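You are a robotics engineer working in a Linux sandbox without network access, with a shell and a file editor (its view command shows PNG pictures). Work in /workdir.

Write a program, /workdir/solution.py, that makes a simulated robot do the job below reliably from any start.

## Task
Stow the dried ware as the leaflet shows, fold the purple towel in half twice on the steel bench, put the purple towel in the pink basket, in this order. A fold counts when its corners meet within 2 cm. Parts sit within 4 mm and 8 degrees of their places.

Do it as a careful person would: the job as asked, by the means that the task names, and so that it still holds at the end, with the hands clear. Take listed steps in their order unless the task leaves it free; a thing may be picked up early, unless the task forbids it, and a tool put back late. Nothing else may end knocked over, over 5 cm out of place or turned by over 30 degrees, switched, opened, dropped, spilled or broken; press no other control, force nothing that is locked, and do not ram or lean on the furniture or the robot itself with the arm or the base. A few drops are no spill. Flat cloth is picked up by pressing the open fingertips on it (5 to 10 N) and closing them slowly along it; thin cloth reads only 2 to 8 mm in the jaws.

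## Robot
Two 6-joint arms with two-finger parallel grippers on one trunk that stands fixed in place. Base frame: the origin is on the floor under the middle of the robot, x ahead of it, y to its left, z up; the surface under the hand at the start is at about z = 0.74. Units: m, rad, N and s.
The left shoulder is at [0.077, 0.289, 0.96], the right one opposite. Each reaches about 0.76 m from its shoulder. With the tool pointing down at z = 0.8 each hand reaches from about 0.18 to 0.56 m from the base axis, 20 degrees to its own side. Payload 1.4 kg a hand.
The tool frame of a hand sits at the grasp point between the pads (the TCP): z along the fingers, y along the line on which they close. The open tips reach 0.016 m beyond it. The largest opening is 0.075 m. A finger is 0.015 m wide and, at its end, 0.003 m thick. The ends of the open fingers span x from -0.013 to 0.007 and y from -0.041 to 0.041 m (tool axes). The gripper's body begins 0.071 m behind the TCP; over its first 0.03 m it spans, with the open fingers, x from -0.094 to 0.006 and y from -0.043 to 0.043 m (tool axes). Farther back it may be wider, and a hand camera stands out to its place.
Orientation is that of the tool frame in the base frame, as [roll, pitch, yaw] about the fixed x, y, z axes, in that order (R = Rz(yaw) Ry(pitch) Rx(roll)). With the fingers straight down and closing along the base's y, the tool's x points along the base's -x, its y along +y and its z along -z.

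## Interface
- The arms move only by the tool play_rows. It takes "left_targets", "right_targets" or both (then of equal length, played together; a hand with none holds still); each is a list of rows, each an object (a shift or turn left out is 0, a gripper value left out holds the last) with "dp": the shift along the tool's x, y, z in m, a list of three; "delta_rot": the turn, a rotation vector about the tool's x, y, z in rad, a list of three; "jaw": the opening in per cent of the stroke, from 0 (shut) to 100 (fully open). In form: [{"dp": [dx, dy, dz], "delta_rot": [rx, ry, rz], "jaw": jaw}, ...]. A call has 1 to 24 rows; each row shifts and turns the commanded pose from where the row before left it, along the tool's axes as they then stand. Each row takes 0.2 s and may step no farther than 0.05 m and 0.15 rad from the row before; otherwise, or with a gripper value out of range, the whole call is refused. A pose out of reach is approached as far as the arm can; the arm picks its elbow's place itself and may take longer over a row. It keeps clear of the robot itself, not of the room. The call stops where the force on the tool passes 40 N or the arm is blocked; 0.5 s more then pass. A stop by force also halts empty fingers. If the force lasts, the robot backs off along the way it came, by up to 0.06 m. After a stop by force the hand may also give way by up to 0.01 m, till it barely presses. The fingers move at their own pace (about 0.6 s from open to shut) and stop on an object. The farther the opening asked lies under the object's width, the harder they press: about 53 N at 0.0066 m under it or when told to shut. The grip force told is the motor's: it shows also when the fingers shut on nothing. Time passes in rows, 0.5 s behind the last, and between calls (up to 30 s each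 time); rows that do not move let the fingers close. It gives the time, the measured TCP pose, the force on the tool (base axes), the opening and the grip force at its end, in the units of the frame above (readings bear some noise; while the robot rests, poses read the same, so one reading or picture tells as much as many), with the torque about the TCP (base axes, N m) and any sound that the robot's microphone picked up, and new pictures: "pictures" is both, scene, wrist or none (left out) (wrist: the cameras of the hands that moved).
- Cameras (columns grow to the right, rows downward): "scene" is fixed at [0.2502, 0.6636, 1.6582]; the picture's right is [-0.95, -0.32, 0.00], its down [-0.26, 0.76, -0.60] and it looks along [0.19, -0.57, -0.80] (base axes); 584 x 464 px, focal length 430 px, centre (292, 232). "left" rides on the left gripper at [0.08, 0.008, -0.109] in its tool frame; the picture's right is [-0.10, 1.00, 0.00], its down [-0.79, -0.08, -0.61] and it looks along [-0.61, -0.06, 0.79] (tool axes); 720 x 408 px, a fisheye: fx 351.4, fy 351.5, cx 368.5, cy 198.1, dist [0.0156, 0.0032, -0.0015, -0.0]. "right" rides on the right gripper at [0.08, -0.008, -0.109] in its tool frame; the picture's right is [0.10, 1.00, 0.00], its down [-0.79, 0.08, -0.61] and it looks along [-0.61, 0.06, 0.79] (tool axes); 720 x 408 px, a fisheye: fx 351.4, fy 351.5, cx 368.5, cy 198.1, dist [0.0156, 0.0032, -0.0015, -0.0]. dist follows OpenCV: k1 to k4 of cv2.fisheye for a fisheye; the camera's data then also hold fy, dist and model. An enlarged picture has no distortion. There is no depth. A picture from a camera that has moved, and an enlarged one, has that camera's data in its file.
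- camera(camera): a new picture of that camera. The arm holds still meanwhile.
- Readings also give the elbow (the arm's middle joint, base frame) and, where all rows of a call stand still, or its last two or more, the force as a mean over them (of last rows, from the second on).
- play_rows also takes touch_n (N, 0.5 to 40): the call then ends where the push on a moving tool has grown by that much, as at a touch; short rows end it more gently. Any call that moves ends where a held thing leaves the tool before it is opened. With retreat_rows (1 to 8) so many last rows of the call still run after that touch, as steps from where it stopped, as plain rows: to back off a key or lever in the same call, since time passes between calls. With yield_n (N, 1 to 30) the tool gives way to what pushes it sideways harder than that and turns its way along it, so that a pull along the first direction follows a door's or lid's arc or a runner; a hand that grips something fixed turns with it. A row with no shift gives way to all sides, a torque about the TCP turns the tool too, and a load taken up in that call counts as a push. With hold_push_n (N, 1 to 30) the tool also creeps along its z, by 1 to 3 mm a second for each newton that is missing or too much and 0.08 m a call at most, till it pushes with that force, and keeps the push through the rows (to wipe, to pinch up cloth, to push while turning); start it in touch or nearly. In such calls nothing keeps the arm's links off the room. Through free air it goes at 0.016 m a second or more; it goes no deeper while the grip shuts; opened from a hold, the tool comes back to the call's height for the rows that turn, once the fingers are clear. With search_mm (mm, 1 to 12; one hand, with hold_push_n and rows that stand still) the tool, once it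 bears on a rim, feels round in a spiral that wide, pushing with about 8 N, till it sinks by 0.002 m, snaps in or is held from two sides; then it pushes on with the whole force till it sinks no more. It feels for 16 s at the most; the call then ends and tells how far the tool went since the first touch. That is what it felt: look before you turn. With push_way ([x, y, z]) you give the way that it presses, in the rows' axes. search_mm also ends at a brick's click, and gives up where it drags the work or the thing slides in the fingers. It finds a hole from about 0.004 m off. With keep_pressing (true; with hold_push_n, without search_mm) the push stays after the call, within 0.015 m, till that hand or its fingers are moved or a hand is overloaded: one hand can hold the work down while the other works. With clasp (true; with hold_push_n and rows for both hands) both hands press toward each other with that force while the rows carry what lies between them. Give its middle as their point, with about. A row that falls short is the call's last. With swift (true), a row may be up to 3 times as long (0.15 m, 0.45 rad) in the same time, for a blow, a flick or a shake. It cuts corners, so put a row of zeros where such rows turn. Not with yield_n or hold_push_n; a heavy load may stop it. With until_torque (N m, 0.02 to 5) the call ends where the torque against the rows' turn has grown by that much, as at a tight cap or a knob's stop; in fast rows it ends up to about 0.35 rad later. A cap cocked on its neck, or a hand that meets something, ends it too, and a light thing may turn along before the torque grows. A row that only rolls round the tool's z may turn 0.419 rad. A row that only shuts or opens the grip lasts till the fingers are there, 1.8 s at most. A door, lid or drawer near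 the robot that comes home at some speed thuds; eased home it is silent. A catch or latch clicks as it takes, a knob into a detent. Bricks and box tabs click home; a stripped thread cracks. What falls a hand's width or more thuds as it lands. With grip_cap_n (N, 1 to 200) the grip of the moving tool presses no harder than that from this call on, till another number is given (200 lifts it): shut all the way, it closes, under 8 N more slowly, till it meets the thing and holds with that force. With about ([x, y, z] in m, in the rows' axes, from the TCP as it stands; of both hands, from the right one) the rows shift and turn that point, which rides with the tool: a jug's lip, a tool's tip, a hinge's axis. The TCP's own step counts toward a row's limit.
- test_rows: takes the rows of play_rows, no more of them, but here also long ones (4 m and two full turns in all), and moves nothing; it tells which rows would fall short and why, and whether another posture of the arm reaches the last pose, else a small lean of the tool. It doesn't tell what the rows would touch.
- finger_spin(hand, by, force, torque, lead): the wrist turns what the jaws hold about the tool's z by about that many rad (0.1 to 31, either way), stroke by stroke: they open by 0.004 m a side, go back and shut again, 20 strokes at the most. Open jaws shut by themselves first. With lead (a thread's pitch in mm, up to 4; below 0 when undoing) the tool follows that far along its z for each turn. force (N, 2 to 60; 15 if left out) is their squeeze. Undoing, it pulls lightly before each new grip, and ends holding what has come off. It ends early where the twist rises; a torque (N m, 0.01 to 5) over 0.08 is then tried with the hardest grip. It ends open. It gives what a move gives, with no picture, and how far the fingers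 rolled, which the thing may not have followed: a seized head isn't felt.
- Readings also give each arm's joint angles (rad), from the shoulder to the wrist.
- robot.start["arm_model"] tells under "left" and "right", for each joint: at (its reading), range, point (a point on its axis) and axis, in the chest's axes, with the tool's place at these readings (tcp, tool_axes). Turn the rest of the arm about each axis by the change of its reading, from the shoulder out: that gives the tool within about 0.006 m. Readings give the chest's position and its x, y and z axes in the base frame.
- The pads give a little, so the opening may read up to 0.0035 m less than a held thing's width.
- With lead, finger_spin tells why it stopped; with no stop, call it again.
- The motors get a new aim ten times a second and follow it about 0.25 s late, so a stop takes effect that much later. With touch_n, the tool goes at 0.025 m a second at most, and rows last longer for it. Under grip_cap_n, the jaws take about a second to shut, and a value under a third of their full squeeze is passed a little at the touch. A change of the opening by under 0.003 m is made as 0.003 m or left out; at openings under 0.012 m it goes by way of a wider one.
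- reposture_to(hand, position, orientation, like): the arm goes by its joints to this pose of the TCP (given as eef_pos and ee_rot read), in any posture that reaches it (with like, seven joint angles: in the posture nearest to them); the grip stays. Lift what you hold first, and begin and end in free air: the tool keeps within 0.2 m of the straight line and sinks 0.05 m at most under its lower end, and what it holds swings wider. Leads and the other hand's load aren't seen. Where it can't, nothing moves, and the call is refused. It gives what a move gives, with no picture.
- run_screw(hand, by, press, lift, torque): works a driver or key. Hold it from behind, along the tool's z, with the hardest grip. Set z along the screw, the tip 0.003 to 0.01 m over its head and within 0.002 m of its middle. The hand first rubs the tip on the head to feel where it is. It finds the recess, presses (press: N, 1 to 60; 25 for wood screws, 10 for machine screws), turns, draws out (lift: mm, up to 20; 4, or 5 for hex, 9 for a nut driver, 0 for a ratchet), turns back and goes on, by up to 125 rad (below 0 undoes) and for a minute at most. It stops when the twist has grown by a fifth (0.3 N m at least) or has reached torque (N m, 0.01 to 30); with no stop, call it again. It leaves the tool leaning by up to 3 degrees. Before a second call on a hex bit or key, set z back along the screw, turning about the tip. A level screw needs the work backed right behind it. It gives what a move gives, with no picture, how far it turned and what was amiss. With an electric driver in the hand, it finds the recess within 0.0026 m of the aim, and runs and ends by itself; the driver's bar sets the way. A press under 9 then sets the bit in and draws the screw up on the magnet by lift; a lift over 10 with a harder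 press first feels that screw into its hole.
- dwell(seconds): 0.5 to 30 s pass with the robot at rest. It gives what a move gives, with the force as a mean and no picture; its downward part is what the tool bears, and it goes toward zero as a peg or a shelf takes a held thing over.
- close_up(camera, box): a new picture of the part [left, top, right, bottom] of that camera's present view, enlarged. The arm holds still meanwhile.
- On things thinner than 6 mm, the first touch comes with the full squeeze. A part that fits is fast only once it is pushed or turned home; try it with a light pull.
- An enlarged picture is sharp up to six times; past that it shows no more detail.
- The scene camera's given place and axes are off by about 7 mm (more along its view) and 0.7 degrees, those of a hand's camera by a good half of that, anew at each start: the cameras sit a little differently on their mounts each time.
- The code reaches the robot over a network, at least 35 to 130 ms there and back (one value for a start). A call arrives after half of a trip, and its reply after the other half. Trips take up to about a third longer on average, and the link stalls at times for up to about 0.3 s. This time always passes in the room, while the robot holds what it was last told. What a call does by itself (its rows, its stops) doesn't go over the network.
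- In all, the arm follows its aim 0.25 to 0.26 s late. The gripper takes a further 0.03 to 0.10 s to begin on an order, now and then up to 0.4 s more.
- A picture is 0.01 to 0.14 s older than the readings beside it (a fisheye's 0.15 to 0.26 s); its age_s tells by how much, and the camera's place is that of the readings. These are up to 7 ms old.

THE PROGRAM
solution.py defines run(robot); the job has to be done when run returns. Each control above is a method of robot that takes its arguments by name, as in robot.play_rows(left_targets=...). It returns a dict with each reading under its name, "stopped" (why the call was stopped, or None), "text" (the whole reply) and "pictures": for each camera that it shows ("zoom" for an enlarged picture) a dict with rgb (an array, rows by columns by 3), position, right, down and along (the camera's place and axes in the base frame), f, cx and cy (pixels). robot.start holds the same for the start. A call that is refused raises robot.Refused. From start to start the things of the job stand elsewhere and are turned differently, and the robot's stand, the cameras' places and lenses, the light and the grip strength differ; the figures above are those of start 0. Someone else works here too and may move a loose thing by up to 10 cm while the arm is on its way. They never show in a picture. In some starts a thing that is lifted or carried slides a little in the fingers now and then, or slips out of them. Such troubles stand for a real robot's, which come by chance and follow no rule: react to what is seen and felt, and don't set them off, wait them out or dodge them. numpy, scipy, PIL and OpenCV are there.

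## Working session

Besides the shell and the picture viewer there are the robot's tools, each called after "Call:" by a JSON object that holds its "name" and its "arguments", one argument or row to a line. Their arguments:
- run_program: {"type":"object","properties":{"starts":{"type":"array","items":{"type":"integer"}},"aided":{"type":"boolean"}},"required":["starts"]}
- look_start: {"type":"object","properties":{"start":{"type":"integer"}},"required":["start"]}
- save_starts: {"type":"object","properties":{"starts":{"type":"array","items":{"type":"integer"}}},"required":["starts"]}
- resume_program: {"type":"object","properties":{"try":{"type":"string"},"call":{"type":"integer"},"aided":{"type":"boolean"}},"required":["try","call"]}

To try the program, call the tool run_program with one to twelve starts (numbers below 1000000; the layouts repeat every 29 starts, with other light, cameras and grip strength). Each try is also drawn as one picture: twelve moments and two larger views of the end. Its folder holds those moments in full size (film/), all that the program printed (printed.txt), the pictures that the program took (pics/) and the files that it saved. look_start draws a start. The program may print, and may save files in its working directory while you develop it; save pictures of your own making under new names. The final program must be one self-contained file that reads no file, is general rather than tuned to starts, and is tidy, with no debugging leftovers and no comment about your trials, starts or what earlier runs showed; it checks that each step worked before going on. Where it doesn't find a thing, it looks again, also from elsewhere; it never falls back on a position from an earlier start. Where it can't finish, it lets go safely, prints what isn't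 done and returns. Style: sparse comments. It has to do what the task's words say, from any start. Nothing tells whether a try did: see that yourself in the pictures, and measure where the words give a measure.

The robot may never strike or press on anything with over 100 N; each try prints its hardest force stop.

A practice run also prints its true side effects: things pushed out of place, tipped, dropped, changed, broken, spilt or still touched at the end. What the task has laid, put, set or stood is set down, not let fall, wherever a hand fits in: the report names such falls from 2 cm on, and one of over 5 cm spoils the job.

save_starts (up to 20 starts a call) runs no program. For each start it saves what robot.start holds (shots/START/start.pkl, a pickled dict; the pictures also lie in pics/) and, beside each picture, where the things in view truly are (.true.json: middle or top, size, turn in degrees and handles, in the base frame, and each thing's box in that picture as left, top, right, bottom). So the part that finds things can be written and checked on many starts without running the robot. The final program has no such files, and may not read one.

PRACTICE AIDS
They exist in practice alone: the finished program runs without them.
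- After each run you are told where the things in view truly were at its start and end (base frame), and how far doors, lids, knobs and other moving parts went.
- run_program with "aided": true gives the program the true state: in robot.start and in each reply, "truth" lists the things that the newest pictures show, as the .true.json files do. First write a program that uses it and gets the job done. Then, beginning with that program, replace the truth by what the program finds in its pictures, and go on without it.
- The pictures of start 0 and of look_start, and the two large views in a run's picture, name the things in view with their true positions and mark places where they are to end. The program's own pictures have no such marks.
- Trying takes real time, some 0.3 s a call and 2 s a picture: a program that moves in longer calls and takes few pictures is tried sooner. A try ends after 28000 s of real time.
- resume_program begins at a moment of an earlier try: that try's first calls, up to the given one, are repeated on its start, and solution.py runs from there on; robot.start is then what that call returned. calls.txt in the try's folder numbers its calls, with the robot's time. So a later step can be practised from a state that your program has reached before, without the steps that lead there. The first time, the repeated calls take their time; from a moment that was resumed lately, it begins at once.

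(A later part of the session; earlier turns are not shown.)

```bash
cd /workdir && for d in runs/08[35]_*; do awk -v s=${d: -3} '/^   measure/ {m=$0; sub(/.*tilt [0-9.]* /,"",m); if (p) {print s, n, "|", b, "->", m; p=0}; last=m} /^   nudge / {n=$2" "$3" "$4" "$5" "$6; b=last; p=1}' $d/log.txt; done | sed -e 's/ [bstl]*$//' -e 's/ [bstl]* ->/ ->/' -e 's/|[0-9],-\?[0-9]*//g' | cut -c1-150
```

```text
131 right [0.46 0.89 0. ] | L(1 3 9) -> L(-1 -1 8)
131 right [1. 0.05 0. ] | L(-1 -1 8) S(4 -2 13) -> L(-1 -1 8) S(-1 -3 12)
131 right [-0.67 -0.74 -0. ] | L(-1 -1 8) S(-1 -3 12) -> L(-1 -1 8) S(-1 -3 12)
131 left [-0.34 0.94 -0. ] | S(-2 -1 12) B(-1 2 17) B(-1 2 26) -> S(-2 -1 12) B(-1 1 17) B(0 1 26)
132 left [ 0.66 -0.75 0. | L(-1 -1 8) S(0 -4 13) -> L(-1 0 8) S(-4 1 12)
132 left [-0.83 0.55 -0. ] | L(-1 0 8) S(-4 1 12) -> L(0 -1 8) S(-3 1 12)
132 left [-0.83 0.55 -0. ] | L(0 -1 8) S(-3 1 12) -> L(0 -1 8) S(-3 1 12)
132 right [0.78 0.63 0. ] | L(0 -1 8) S(-2 0 12) B(4 2 17) -> L(0 0 8) S(-2 1 12) B(-2 -2 17)
132 left [ 0.83 -0.55 0. | S(-2 1 12) B(-2 -2 17) B(-2 -2 26) -> S(-1 0 12) B(-1 -2 16) B(-1 -2 26)
133 left [-0.9 0.44 -0. ] | L(-2 -1 8) -> L(-1 -1 8)
133 left [ 0.9 -0.44 0. | L(-1 -1 8) S(3 -2 13) -> L(-1 -1 8) S(-3 1 12)
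133 left [-0.9 0.44 -0. ] | L(-1 -1 8) S(-3 1 12) -> L(0 -1 8) S(-2 1 12)
134 left [-0.84 0.55 -0. ] | L(-1 0 8) -> L(-1 0 8)
134 left [ 0.84 -0.55 0. | L(-1 0 8) S(2 -3 13) -> L(-1 -1 8) S(-4 0 12)
134 left [-0.84 0.55 -0. ] | L(-1 -1 8) S(-4 0 12) -> L(-1 0 8) S(-3 1 12)
134 left [-1. 0.06 -0. ] | L(-1 0 8) S(-3 1 12) -> L(-1 0 8) S(-3 1 12)
135 left [-0.9 0.44 -0. ] | L(-5 2 9) S(-6 1 13) -> L(-1 -1 8) S(-3 -2 12)
135 left [-1. -0.07 -0. ] | L(-1 -1 8) S(-3 -2 12) -> L(-1 -1 8) S(-2 -2 12)
135 left [-1. -0.07 -0. ] | L(-1 -1 8) S(-2 -2 12) -> L(-1 0 8) S(-2 -2 12)
135 left [-0.75 0.66 -0. ] | S(-1 -2 12) B(-2 1 17) B(-2 1 26) -> S(-1 -2 12) B(-1 1 17) B(-1 1 26)
135 left [-0.75 0.66 -0. ] | S(-1 -2 12) B(-1 1 17) B(-1 1 26) -> S(-1 -2 12) B(-1 1 17) B(-1 1 26)
136 right [0.99 0.16 0. ] | L(-2 -1 8) S(2 -2 13) -> L(-2 0 8) S(-5 -2 12)
136 right [-1. 0.1 -0. ] | L(-2 0 8) S(-5 -2 12) -> L(-2 0 8) S(-4 -2 12)
136 right [-0.91 -0.41 -0. ] | L(-2 0 8) S(-4 -2 12) -> L(-1 -1 8) S(-3 -3 12)
136 left [ 0.45 -0.89 0. | L(-1 0 8) S(0 -3 12) B(4 -8 17) -> L(-1 0 8) S(0 -3 12) B(-3 4 17)
136 right [0.33 0.94 0. ] | L(-1 0 8) S(0 -3 12) B(-3 4 17) -> L(-1 0 8) S(0 -3 12) B(-2 -5 17)
137 left [ 0.89 -0.45 0. | L(-1 -1 8) S(2 -3 12) -> L(-1 0 8) S(-4 2 12)
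137 left [-0.74 0.67 -0. ] | L(-1 0 8) S(-4 2 12) -> L(-1 -1 8) S(-3 2 12)
137 left [-0.89 0.46 -0. ] | L(-1 -1 8) S(-3 2 12) -> L(0 -1 8) S(-2 1 12)
137 left [-1. -0.05 -0. ] | S(-3 1 12) B(-5 -2 17) B(-5 -2 27) -> S(-2 0 12) B(-1 -3 17) B(-1 -3 27)
137 right [-0.55 -0.84 -0. ] | S(-2 0 12) B(-1 -3 17) B(-1 -3 27) -> S(-2 0 12) B(1 -2 17) B(1 -2 27)
138 left [-0.83 0.55 -0. ] | L(-1 0 8) -> L(-1 1 8)
138 left [-1. 0.07 -0. ] | S(0 0 12) B(-4 -2 16) B(-4 -2 26) -> S(0 -1 12) B(-2 -2 16) B(-2 -2 26)
139 left [-0.86 0.5 -0. ] | L(-5 2 9) S(-7 0 13) -> L(-2 0 8) S(-3 -1 12)
139 left [-0.96 0.26 -0. ] | L(-2 0 8) S(-3 -1 12) -> L(-1 0 8) S(-2 -1 12)
140 right [0.5 0.87 0. ] | L(2 1 8) -> L(0 -1 8)
140 right [0.7 0.71 0. ] | L(-2 -2 8) S(-2 -1 12) B(1 3 17) -> L(-2 -2 8) S(-2 -1 12) B(-6 -4 17)
140 right [-0.86 -0.5 -0. ] | S(-2 -1 12) B(-6 -3 17) B(-6 -3 27) -> S(-2 -1 12) B(-1 -1 17) B(-1 -1 26)
141 right [-0.98 -0.2 -0. ] | L(-4 0 9) S(-5 -2 13) -> L(-2 0 8) S(-3 -2 12)
141 right [-0.98 -0.2 -0. ] | L(-2 0 8) S(-3 -2 12) -> L(-1 0 8) S(-2 -2 12)
141 right [0.55 0.84 0. ] | L(-1 0 8) S(-2 1 12) B(-3 4 17) -> L(-1 0 8) S(-2 1 12) B(-5 -5 17)
141 left [-0.89 0.46 -0. ] | S(-1 1 12) B(-4 0 17) B(-4 0 26) -> S(0 1 12) B(-2 -1 17) B(-2 -1 26)
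143 left [-0.31 0.95 -0. ] | L(0 2 8) -> L(0 2 8)
143 left [-0.31 0.95 -0. ] | L(0 2 8) -> L(0 2 8)
143 left [-0.31 0.95 -0. ] | L(0 2 8) -> L(0 2 8)
143 right [-0.74 -0.67 -0. ] | L(-1 -2 8) S(-1 -3 12) -> L(-1 -1 8) S(-1 -3 12)
143 right [-0.89 -0.45 -0. ] | S(-1 -3 12) B(-2 -3 16) B(-2 -3 26) -> S(-1 -3 12) B(0 -3 16) B(0 -3 26)
144 left [-0.78 0.62 -0. ] | L(-2 2 9) -> L(-2 2 9)
144 left [-0.78 0.62 -0. ] | L(-2 2 9) -> L(-1 1 8)
144 right [-0.49 -0.87 -0. ] | L(-2 -1 8) S(0 -7 13) -> L(-2 -1 8) S(0 -6 13)
144 right [-0.49 -0.87 -0. ] | L(-2 -1 8) S(0 -6 13) -> L(-2 -1 8) S(0 -6 13)
144 right [-0.49 -0.87 -0. ] | L(-2 -1 8) S(0 -6 13) -> L(-2 -1 8) S(1 -6 13)
144 left [-0.78 0.62 -0. ] | B(-3 1 47) B(-3 1 56) B(-4 3 68) -> B(-2 1 46) B(-2 1 56) B(-2 1 66)
144 left [-0.92 0.4 -0. ] | B(-2 1 46) B(-2 1 56) B(-2 1 66) -> B(-2 1 46) B(-2 1 56) B(-2 1 65)
145 right [0.72 0.7 0. ] | L(2 2 8) -> L(-1 -1 8)
145 right [-0.87 -0.49 -0. ] | L(-3 0 8) S(-1 -4 13) -> L(-3 0 8) S(-1 -4 13)
145 right [-0.97 -0.25 -0. ] | L(-3 0 8) S(-1 -4 13) -> L(-3 0 8) S(-1 -4 13)
145 left [-0.87 0.5 -0. ] | S(-2 -2 12) B(-2 1 17) B(-2 1 27) -> S(-1 -2 12) B(0 0 17) B(0 0 27)
146 left [ 0.91 -0.4 0. | L(-1 -1 8) S(3 -4 13) -> L(-1 -1 8) S(-3 1 12)
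146 left [-0.99 0.15 -0. ] | L(-1 -1 8) S(-3 1 12) -> L(0 -1 8) S(-1 1 12)
146 left [-0.91 0.41 -0. ] | L(0 -1 8) S(-1 1 12) -> L(0 -1 8) S(-1 1 12)
147 right [-0.98 0.21 -0. ] | L(-3 -1 8) S(0 -2 13) -> L(-2 -1 8) S(0 -2 13)
148 left [-0.92 0.4 -0. ] | S(-1 -3 12) B(-4 -1 17) B(-4 -1 26) -> S(-1 -2 12) B(0 -1 17) B(0 -1 26)
148 left [-0.92 0.4 -0. ] | B(-3 0 45) B(-3 0 53) B(-3 0 63) -> B(-2 -1 45) B(-2 -1 53) B(-2 -1 63)
149 right [0.76 0.64 0. ] | L(2 1 8) -> L(-2 -1 8)
149 left [-1. 0.06 -0. ] | S(0 -2 12) B(-4 -1 17) B(-4 -1 26) -> S(0 -2 12) B(-2 -2 17) B(-2 -2 26)
150 right [0.91 0.42 0. ] | L(-2 0 8) S(2 0 13) -> L(-2 0 8) S(-5 -3 12)
150 right [-0.99 -0.17 -0. ] | L(-2 0 8) S(-5 -3 12) -> L(-1 0 8) S(-3 -3 12)
150 right [-0.91 -0.42 -0. ] | L(-1 0 8) S(-3 -3 12) -> L(-1 -1 8) S(-3 -3 12)
151 left [-0.42 0.91 -0. ] | L(-1 -2 8) S(1 2 13) -> L(-1 -2 8) S(1 2 13)
151 left [-0.43 0.91 -0. ] | L(-1 -2 8) S(1 2 13) -> L(-1 -2 8) S(1 2 13)
151 left [-0.82 0.57 -0. ] | L(-1 -2 8) S(1 2 13) -> L(-1 -2 8) S(1 2 13)
151 left [ 0.43 -0.9 0. | L(-1 -2 8) S(1 2 13) B(0 -4 17) -> L(-1 -2 8) S(1 2 13) B(-1 1 17)
151 left [-0.94 0.34 -0. ] | B(-4 1 45) B(-4 1 54) B(-5 -1 65) -> B(-3 0 45) B(-3 0 54) B(-3 0 63)
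151 left [-0.94 0.34 -0. ] | B(-3 0 45) B(-3 0 54) B(-3 0 63) -> B(-2 0 45) B(-2 0 54) B(-2 0 63)
152 left [ 0.44 -0.9 0. | L(-1 -1 8) S(0 -5 13) -> L(-1 0 8) S(-4 2 12)
152 left [-0.83 0.56 -0. ] | L(-1 0 8) S(-4 2 12) -> L(0 -1 8) S(-3 1 12)
152 left [-0.66 0.76 -0. ] | L(0 -1 8) S(-3 1 12) -> L(0 0 8) S(-3 2 12)
153 right [-0.45 -0.89 -0. ] | L(-3 -1 8) S(-1 -6 13) -> L(-2 0 8) S(0 -6 13)
153 right [-0.67 -0.75 -0. ] | L(-2 0 8) S(0 -6 13) -> L(-2 0 8) S(0 -6 13)
153 left [ 0.33 -0.94 0. | L(-2 0 8) S(0 -6 13) -> L(-2 0 8) S(-3 2 12)
153 left [-0.9 0.43 -0. ] | S(-3 2 12) B(-2 0 17) B(-2 -1 27) -> S(-2 1 12) B(-1 -1 17) B(-1 -1 26)
```

```bash
cd /workdir && ls && wc -l src/*.py && cat src/f_ladles.py
```

```text
__pycache__
basin_cases.pkl
basin_views.pkl
cal1.py
cal2.py
cal3.py
cal4.py
cals.pkl
crop.py
e.py
e1.py
e10.py
e11.py
e12.py
e2.py
e3.py
e4.py
e5.py
e5lib.py
e6.py
e6_R2.py
e7.py
e8.py
e9.py
ed.py
fin.py
final_083.py
kin.py
l2.sh
l3.sh
l4.sh
lad.py
ladle.npy
ladle_views.pkl
last.sh
lv.py
m6.sh
mk.sh
mkroom.py
mont.py
off.py
old_f_ladles_085.py
old_g_towel.py
old_g_towel_066.py
old_g_towel_068.py
old_g_towel_074.py
old_g_towel_082.py
old_g_towel_R1.py
old_g_towel_arch.py
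old_g_towel_arch2.py
old_g_towel_hook.py
oor.pkl
pics
runs
shots
solution.py
src
start0
strip.py
t1.py
t10.py
t11.py
t11b.py
t12.py
t13.py
t14.py
t15.py
t16.py
t17.py
t18.py
t19.py
t2.py
t2.sh
t20.py
t21.py
t22.py
t23.py
t24.py
t25.py
t26.py
t27.py
t28.py
t29.py
t3.py
t3.sh
t30.py
t31.py
t32.py
t33.py
t34.py
t35.py
t36.py
t37.py
t38.py
t39.py
t4.py
t40.py
t41.py
t42.py
t43.py
t44.py
t45.py
t46.py
t47.py
t48.py
t49.py
t5.py
t50.py
t51.py
t52.py
t53.py
t54.py
t55.py
t56.py
t57.py
t58.py
t59.py
t6.py
t60.py
t61.py
t62.py
t63.py
t64.py
t65.py
t66.py
t67.py
t68.py
t69.py
t7.py
t8.py
t9.py
tl.sh
tune.py
v
v009_0.pkl
v009_1.pkl
v009_21.pkl
v009_3.pkl
var
   181 src/a_core.py
   201 src/b_arm.py
   443 src/c_sight.py
   248 src/d_room.py
   150 src/dev.py
   431 src/e_ware.py
   357 src/f_ladles.py
    74 src/g_shape.py
   496 src/g_towel.py
    36 src/h_main.py
    55 src/x0.py
  2672 total


LYING, PROPPED = vec(0.003, 0.003, 0.0012, 0.03, 0.01, 0.02), vec(0.005, 0.005, 0.006, 0.15, 0.06, 0.03)
# How far in front of the rail's axis a handle belongs, and how far under the peg its hole's middle then lies.
FROM_RAIL, HOLE_PLAY = 0.0343, 0.0058
LADLE_MASS = 0.07


def middle_of(ladle):
    return ladle.point(0.09, 0, 0.01)


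def gleam(view, p):
    """How much the shade varies within the cup of a ladle at p: polished steel mirrors the room."""
    disc = grid((0.028, 0.002), (0.028, 0.002))[:, :3]
    u = view.project(p + CUP_AT + disc[np.linalg.norm(disc, axis=1) < 0.029])
    seen = view.sees(u) & (sample(view.room, u) > 0)
    return np.log(sample(view.image, u[seen]) + 15).mean(1).std() if seen.mean() > 0.5 else 0.0


def fit_ladle(view, p, R, others):
    """A lying ladle, fitted from a first guess; and how clearly it shows."""
    fits = []
    for spread, first in ((LYING, 1500), (PROPPED, 4000)):
        ladle = Thing(LADLE, p, R, spread, (p + 0.09 * R[:, 0], R))
        ladle.landmark = False
        fits.append(((view.polish(ladle, others, first) - 0.07 * len(fits)) * (ladle.tilt < 15), ladle))
        if fits[0][0] > CLEAR[LADLE] + 0.05:
            break
    return max(fits, key=lambda f: f[0])


def find_cups(view, around, span):
    """Places within span where a gleaming cup may lie, the clearest first."""
    probe = Thing(CUP, at(around, TRAY_FLOOR))
    trials = grid((span, 0.005), (span, 0.005))
    trials = trials[view.sees(view.project(probe.p + CUP_AT + trials[:, :3]), -20)]
    trials = (trials[:, None] + np.arange(6)[:, None] * vec(0, 0, 0, 0, 0, np.pi / 3)).reshape(-1, 6)
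    score, places = view.votes(probe, trials, 3, 32, 0.6) if len(trials) else vec(0), probe.p + trials[:, :3]
    while score.max() > 0.55:
        cup = places[score.argmax()]
        score[np.linalg.norm(places - cup, axis=1) < 0.012] = 0
        if gleam(view, cup) > 0.25:
            yield cup


def find_ladles(view, around, span, others=(), hung=()):
    """The ladles that lie face up within span of a place: first their cups, then the way their handles point."""
    turns, found = grid((0.004, 0.004), (0.004, 0.004), None, None, None, (np.pi, 0.015)), []
    for cup in islice(find_cups(view, around, span), 20):
        if any(np.linalg.norm(np.cross(ladle.point(*CUP_AT) - view.p, unit(cup + CUP_AT - view.p))) < 0.04 for ladle in hung):
            continue
        score = view.votes(Thing(LADLE, cup), turns, 3, 80, 0.7)
        for _ in range(3):
            if score.max() < 0.64 or any(dist(cup, ladle.p) < 0.045 and clear > CLEAR[LADLE] + 0.05 for clear, ladle in found):
                break
            best = turns[score.argmax()]
            score[np.abs(wrap(np.degrees(turns[:, 5] - best[5]))) < 5] = 0
            clear, ladle = fit_ladle(view, cup + best[:3], turn(best[3:]), others)
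            found.append((clear * min(1, len(view.visible(ladle, others)) / len(ladle.outline) / 0.7), ladle))
    found.sort(key=lambda f: -f[0])
    log('   ladles', np.round([f[0] for f in found], 2))
    found = [ladle for clear, ladle in found if clear > CLEAR[LADLE] - 0.04]
    return [a for i, a in enumerate(found) if all(min(dist(a.p, b.p), 2 * dist(middle_of(a), middle_of(b))) > 0.05 for b in found[:i])]


def cup_pose(ladle, azimuth, side, slope, lean):
    """The hand's pose for a pinch on the rim of a ladle's cup."""
    square = tool(azimuth + 180, slope, 90 * side)
    R = square @ about((0, 1, 0), lean)
    p = (CUP_RADIUS - 0.0005) * heading(azimuth) + 0.011 * square[:, 2] - TIP * R[:, 2] + 0.002 * R[:, 0]
    return ladle.point(*(CUP_AT + CUP_AXES @ p)), ladle.R @ CUP_AXES @ R


def handle_pose(ladle, lean):
    """The hand's pose for a grip on the handle's edges, by the hole, with the tips on the support."""
    R = about(UP, bearing(ladle.R[:, 0])) @ HANDLE_AXES @ tool(0, -lean)
    return ladle.point(HOLE[0] - 0.024, 0, 0) - TIP * R[:, 2], R


class Hanging(Job):
    """Hangs the ladles: each is fetched by its cup, laid down nearer and taken again by its handle."""

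    def __init__(self, room):
        super().__init__(room)
        self.arm = self.nearest_arm(room.stand.point(*PEGS[1][1]))
        self.last_seen = None

    def scan(self, place, aside):
        """The ladles at and around a place; they replace those that were taken to lie there."""
        room, view = self.room, self.view_of(self.arm, at(place, BENCH + 0.01), aside, 0.29)
        found = find_ladles(view, place, 0.2, room.things) if view else []
        for old in room.all_of(LADLE):
            if dist(middle_of(old), place) < 0.03 or any(dist(old.p, new.p) < 0.05 for new in found):
                room.forget(old)
        room.things += found
        return sorted(found, key=lambda ladle: dist(middle_of(ladle), self.arm.foot))

    def seek(self):
        """Yields loose ladles: from where one was last, then from everywhere."""
        stand = self.room.stand
        known = [self.last_seen] if self.last_seen is not None else []
        known += sorted(map(middle_of, self.room.all_of(LADLE)), key=lambda p: dist(p, self.arm.foot))
        sweep = [stand.point(x, y, 0) for y in (-0.53, -0.72, -0.33, -0.13) for x in (0.04, -0.13, -0.3)]
        sweep.sort(key=lambda p: dist(p, known[0]) if known else 0)
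        for place, aside in [*[(p, aside) for p in known for aside in (0, 30)], *[(p, 0) for p in sweep]]:
            yield from self.scan(place, aside)

    def recheck(self, ladle):
        """The ladle as a picture from close by shows it."""
        clear, seen = fit_ladle(self.room.look(self.arm), ladle.p, ladle.R, self.room.things)
        log('   recheck %.2f' % clear, ((seen.p - ladle.p) * 1e3).round(1), 'tilt %.1f' % seen.tilt, lerr(self.room.robot.last, seen))
        self.room.forget(ladle)
        if clear < CLEAR[LADLE]:
            raise Again("it is not where it was")
        return seen

    def handle_plan(self, ladle):
        """The cost of the best grip on the handle, and the tool's lean in it."""
        if ladle.tilt > 6:
            return 9.0, 0
        poses = {lean: handle_pose(ladle, lean) for lean in (0, 10, 20, -10)}
        return min((self.ease(self.arm, p + 0.01 * UP, R, 0.04, [ladle], 0.06, 0.1) + abs(lean) / 100, lean)
                   for lean, (p, R) in poses.items())

    def landings(self, ladle):
        """Flat free places from which a ladle can be taken by its handle, with their cost."""
        room, out = self.room, []
        for radius in (0.37, 0.41, 0.45):
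            for azimuth in range(-60, 61, 10):
                for aside in (-100, -85, -70, -55, 55, 70, 85, 100):
                    R = about(UP, azimuth + aside)
                    p = at(self.arm.foot + radius * heading(azimuth) - 0.09 * R[:, 0], 0)
                    points = [p + x * R[:, 0] for x in (0, 0.1, 0.2)]
                    heights = {room.ground(q, 0.03) for q in points}
                    if len(heights) == 1 and None not in heights and p[0] > 0.25 and all(
                            dist(q, t.p) > t.kind.radius + 0.08 for q in points for t in room.things if t.kind.radius and t is not ladle):
                        laid = Thing(LADLE, at(p, heights.pop()), R)
                        cost = self.handle_plan(laid)[0] + dist(middle_of(laid), middle_of(ladle))
                        out.append((cost + abs(wrap(azimuth + aside - bearing(ladle.R[:, 0]))) / 200, laid))
        return sorted([o for o in out if o[0] < 5], key=lambda o: o[0])

    def cup_plan(self, ladle):
        """The pinch on the cup, and where to lay the ladle with it; None if there is none."""
        arm, landings = self.arm, self.landings(ladle)[:25]
        pinches = [(a, side, slope, lean) for a in (-105, -90, -75, -60, 60, 75, 90, 105, -135, 135, 180) for side in (1, -1)
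                   for slope in (35, 45, 55) for lean in (-20, 0, 20)]
        costs = [self.ease(arm, *cup_pose(ladle, *c), 0.014, [ladle], 0.05) + abs(abs(c[0]) - 75) / 200 + c[2] / 80 for c in pinches]
        for cost, pinch in sorted(zip(costs, pinches)):
            plans = [(c + self.ease(arm, *cup_pose(laid, *pinch), 0.014, [ladle], 0.05), laid) for c, laid in landings if cost < 5]
            if plans and min(plans, key=lambda p: p[0])[0] < 5:
                return pinch, min(plans, key=lambda p: p[0])[1]
        return None

    def fetch(self, ladle, pinch, laid):
        """Lays a ladle down nearer."""
        arm, body = self.arm, self.body
        log('fetch', pinch, laid.p, round(bearing(laid.R[:, 0])), body.reply['time_s'])
        p, R = cup_pose(ladle, *pinch)
        self.travel(arm, p - 0.03 * R[:, 2] + 0.015 * UP, R, 0.85, jaw=AJAR, rest=3)
        ladle = self.recheck(ladle)
        p, R = cup_pose(ladle, *pinch)
        body.go(arm, p - 0.018 * R[:, 2], R, step=0.015, jaw=0.02, rest=1)
        body.trim(arm, p - 0.018 * R[:, 2], R, 0.002, 1)
        body.shift(arm, 0.018 * R[:, 2], step=0.008, rest=1)
        body.trim(arm, p, R, 0.0015, 2)
        p, R = arm.pose
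        body.grip([arm], 0.008, 2)
        body.grip([arm], 0)
        arm.burden = LADLE_MASS
        body.shift(arm, 0.035 * UP, step=0.012)
        log('   lifted', arm.gap, ltru(body.reply, ladle.p))
        if arm.gap < 0.0008:
            raise Again("it is not in the hand")
        spin = laid.R @ ladle.R.T
        p, R = laid.p + spin @ (p - ladle.p), spin @ R
        body.go(arm, p + 0.035 * UP, R, step=0.025, angle=0.08)
        body.go(arm, p + 0.002 * UP, R, step=0.01, rest=1)
        log('   laid', arm.gap, arm.force, ltru(body.reply, laid.p))
        body.grip([arm], 0.016, 2)
        arm.burden, self.last_seen = 0, middle_of(laid)
        body.move({arm: [(p - 0.025 * R[:, 2] + 0.003 * UP, R), (p - 0.03 * R[:, 2] + 0.04 * UP, R)]}, step=0.012)

    def take(self, ladle, lean):
        """Grips a lying ladle by its handle and lifts it."""
        arm, body = self.arm, self.body
        log('take', lean, body.reply['time_s'])
        p, R = handle_pose(ladle, lean)
        self.travel(arm, p + 0.05 * UP, R, 0.85, jaw=0.045, rest=3)
        ladle = self.recheck(ladle)
        p, R = handle_pose(ladle, lean)
        body.go(arm, p + 0.012 * UP, R, step=0.015, jaw=0.036, rest=1)
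        body.trim(arm, p + 0.012 * UP, R, 0.001, 2)
        body.shift(arm, -0.016 * UP, step=0.005, rest=2)
        log('   down', ((arm.p - p) * 1e3).round(1), arm.force)
        body.grip([arm], 0.022, 3)
        body.grip([arm], 0)
        arm.burden = LADLE_MASS
        held = LADLE, R.T @ (ladle.p - p) + vec(R[:, 0] @ (p - arm.p), 0, 0), R.T @ ladle.R
        body.shift(arm, 0.025 * UP, step=0.008, rest=3)
        if arm.gap < 0.015:
            raise Again("it is not gripped by its edges")
        return self.in_hand(arm, self.room.snap(arm), held)

    def on_peg(self, peg, forward=FROM_RAIL, drop=HOLE_PLAY):
        """A ladle that hangs plumb, so far in front of the rail, with its hole so far under the peg's line."""
        stand, (root, tip) = self.room.stand, PEGS[peg]
        R = stand.R @ about((0, 1, 0), -90) @ HANDLE_AXES.T
        hole = stand.point(*(root + (tip - root) * forward / (root - tip)[0])) - drop * UP
        return Thing(LADLE, hole - R @ HOLE, R, vec(0.005, 0.0015, 0.0008, 0.015, 0.015, 0.08), (hole, stand.R))

    def holding(self, held, ladle):
        R = ladle.R @ held[2].T
        return ladle.p - R @ held[1], R

    def look_at_rack(self):
        for doubt in (0.015, 0.025, 0.05):
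            view = self.room.take_in(self.room.snap(self.arm), doubt)
            log('   rack', ''.join(t.kind.name[0] for t in view.marks), np.round(view.agreement(self.room.stand), 2), np.degrees(view.x).round(2))
            if self.room.stand in view.marks:
                return view
        raise Again("the rack is not seen")

    def face(self, peg, back=0.07, tilt=90, doubt=0.0):
        """Brings the open hand before a peg, and looks."""
        stand = self.room.stand
        self.park(self.other(self.arm))
        self.travel(self.arm, stand.point(*(PEGS[peg][1] - vec(back, 0, 0.012))), stand.R @ tool(0, tilt), 0.88, jaw=OPEN, rest=3)
        return self.room.take_in(self.room.snap(self.arm), doubt) if doubt else self.look_at_rack()

    def measure(self, peg, view):
        """How far in front of the rail a ladle hangs on a peg; None if there is none."""
        fits = []
        for forward in (FROM_RAIL, 0.02, 0.046):
            ladle = self.on_peg(peg, forward)
            fits.append((view.polish(ladle, first=3000) - 0.02 * (forward != FROM_RAIL), forward - ladle.x[0]))
        clear, forward = max(fits)
        log('   peg', peg, np.round(fits, 4).tolist(), 'x %.1f' % (75 - 1e3 * forward), htru(self.room.robot.last))
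        return forward if clear > CLEAR[LADLE] else None

    def swing(self, held, first, last):
        """The hand's way that carries a ladle from one pose to another, its cup in a straight line."""
        return [self.holding(held, Thing(LADLE, *blend((first.p, first.R), (last.p, last.R), t))) for t in np.linspace(0, 1, 6)]

    def thread(self, held, peg):
        """Puts the hole over the peg's end; gives the grip as it then is, or None if the handle met the peg."""
        arm, body = self.arm, self.body
        body.go(arm, *self.holding(held, self.on_peg(peg, 0.068, 0)), step=0.015, rest=3)
        for _ in range(3):
            held = self.in_hand(arm, self.look_at_rack(), held)
            p, R = self.holding(held, self.on_peg(peg, 0.064, 0))
            close = np.linalg.norm(arm.p - p) < 0.002
            body.trim(arm, p, R, 0.0007, 3)
            if close:
                break
            body.dwell()
        log('   before', ((arm.p - p) * 1e3).round(1), arm.force, htru(body.reply))
        p, R = self.holding(held, self.on_peg(peg, 0.046, 0))
        if body.shift(arm, p - arm.p, step=0.004, rest=3, touch_n=9):
            return None
        now = self.in_hand(arm, self.room.snap(arm), held)
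        short = np.linalg.norm(self.carried(arm, now).point(*HOLE) - self.on_peg(peg, 0.046, 0).origin)
        log('   in', ((arm.p - p) * 1e3).round(1), 'short %.1f' % (1e3 * short), arm.force, htru(body.reply))
        return now if short < 0.0065 else None

    def release(self, held, peg):
        """Brings a ladle along its peg to its place, lowers it and lets go."""
        arm, body = self.arm, self.body
        for drop in (0.001, HOLE_PLAY - 0.0005):
            p, R = self.holding(held, self.on_peg(peg, FROM_RAIL, drop))
            body.shift(arm, p - arm.p, step=0.004, rest=1)
        body.trim(arm, p, R, 0.001, 2)
        body.grip([arm], 0.04, 4)
        arm.burden = 0
        log('   open', ((arm.p - p) * 1e3).round(1), arm.force, htru(body.reply))
        body.shift(arm, -0.05 * R[:, 2], step=0.015)

    def hang(self, ladle, lean, peg):
        arm, body = self.arm, self.body
        held = self.take(ladle, lean)
        low, high = Thing(LADLE, at(ladle.p, BENCH + 0.04), ladle.R), self.on_peg(peg, 0.11, -0.015)
        body.move({arm: self.swing(held, low, high)}, step=0.025, angle=0.08)
        for _ in range(3):
            with suppress(Again):
                if threaded := self.thread(held, peg):
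                    return self.release(threaded, peg)
            if arm.gap < 0.01:
                raise Again("it has slipped out")
        body.move({arm: [*self.swing(held, high, low), self.holding(held, ladle)]}, step=0.02, angle=0.08)
        raise Again("it does not go on the peg")

    def shift_along(self, peg, forward):
        """Takes hold of a hung ladle again and brings it to its place."""
        arm, body, flat = self.arm, self.body, Thing(LADLE, np.zeros(3))
        p, R = handle_pose(flat, 0)
        held = LADLE, -R.T @ (p - 0.003 * UP), R.T
        p, R = self.holding(held, self.on_peg(peg, forward))
        body.move({arm: [(p - 0.04 * R[:, 2], R), (p, R)]}, step=0.015, jaw=0.04, rest=1)
        body.trim(arm, p, R, 0.001, 2)
        body.grip([arm], 0, 5)
        arm.burden = LADLE_MASS
        body.shift(arm, 0.004 * UP, rest=1)
        self.release(held, peg)

    def put_back(self):
        """After a mishap: lowers a ladle that lies in the fingers, lets go and backs out."""
        arm = self.arm
        if arm.burden:
            self.last_seen = at(arm.p + 0.1 * arm.R[:, 0] * (arm.gap > 0.01 or arm.p[2] > 0.83), BENCH)
            if arm.gap > 0.0008 and arm.p[2] < 0.83:
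                with suppress(Again):
                    self.body.shift(arm, (BENCH + 0.02 - arm.p[2]) * UP, step=0.005, touch_n=8)
        self.withdraw(arm)

    def bring_one(self, peg):
        """One attempt to hang a ladle, or to bring one nearer; tells whether it was brought to the peg."""
        for ladle in self.seek():
            cost, lean = self.handle_plan(ladle)
            self.last_seen = middle_of(ladle)
            if cost < 5:
                self.hang(ladle, lean, peg)
                self.last_seen = None
                return True
            if plan := self.cup_plan(ladle):
                self.fetch(ladle, *plan)
                return False
        raise GiveUp("no ladle was found within reach")

    def fill(self, peg, may_hang):
        """Sees to it that a ladle hangs at its place on a peg."""
        shifts = 0
        for _ in range(2 * TRIES):
            try:
                forward = (self.measure(peg, self.face(peg)) or self.measure(peg, self.face(peg, 0.05))) if may_hang else None
                if forward is None:
                    may_hang = self.bring_one(peg)
                elif abs(forward - FROM_RAIL) < 0.0025 or shifts == 3:
                    return
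                else:
                    shifts += 1
                    self.shift_along(peg, forward)
            except Again as why:
                log('   AGAIN', why)
                may_hang = may_hang or self.arm.p[2] > 0.95
                self.put_back()
        raise GiveUp("a ladle could not be hung")

    def run(self):
        for peg, back, tilt, doubt in ((1, 0.1, 70, 0.05), (0, 0.04, 90, 0.04), (2, 0.05, 90, 0.02)):
            self.face(peg, back, tilt, doubt)
        self.body.shift(self.arm, -0.08 * self.arm.R[:, 2])
        for peg in range(LADLES):
            self.fill(peg, False)
        for peg in reversed(range(LADLES - 1)):
            self.fill(peg, True)
        self.body.shift(self.arm, -0.04 * self.arm.R[:, 2])
        self.park(self.arm)
```

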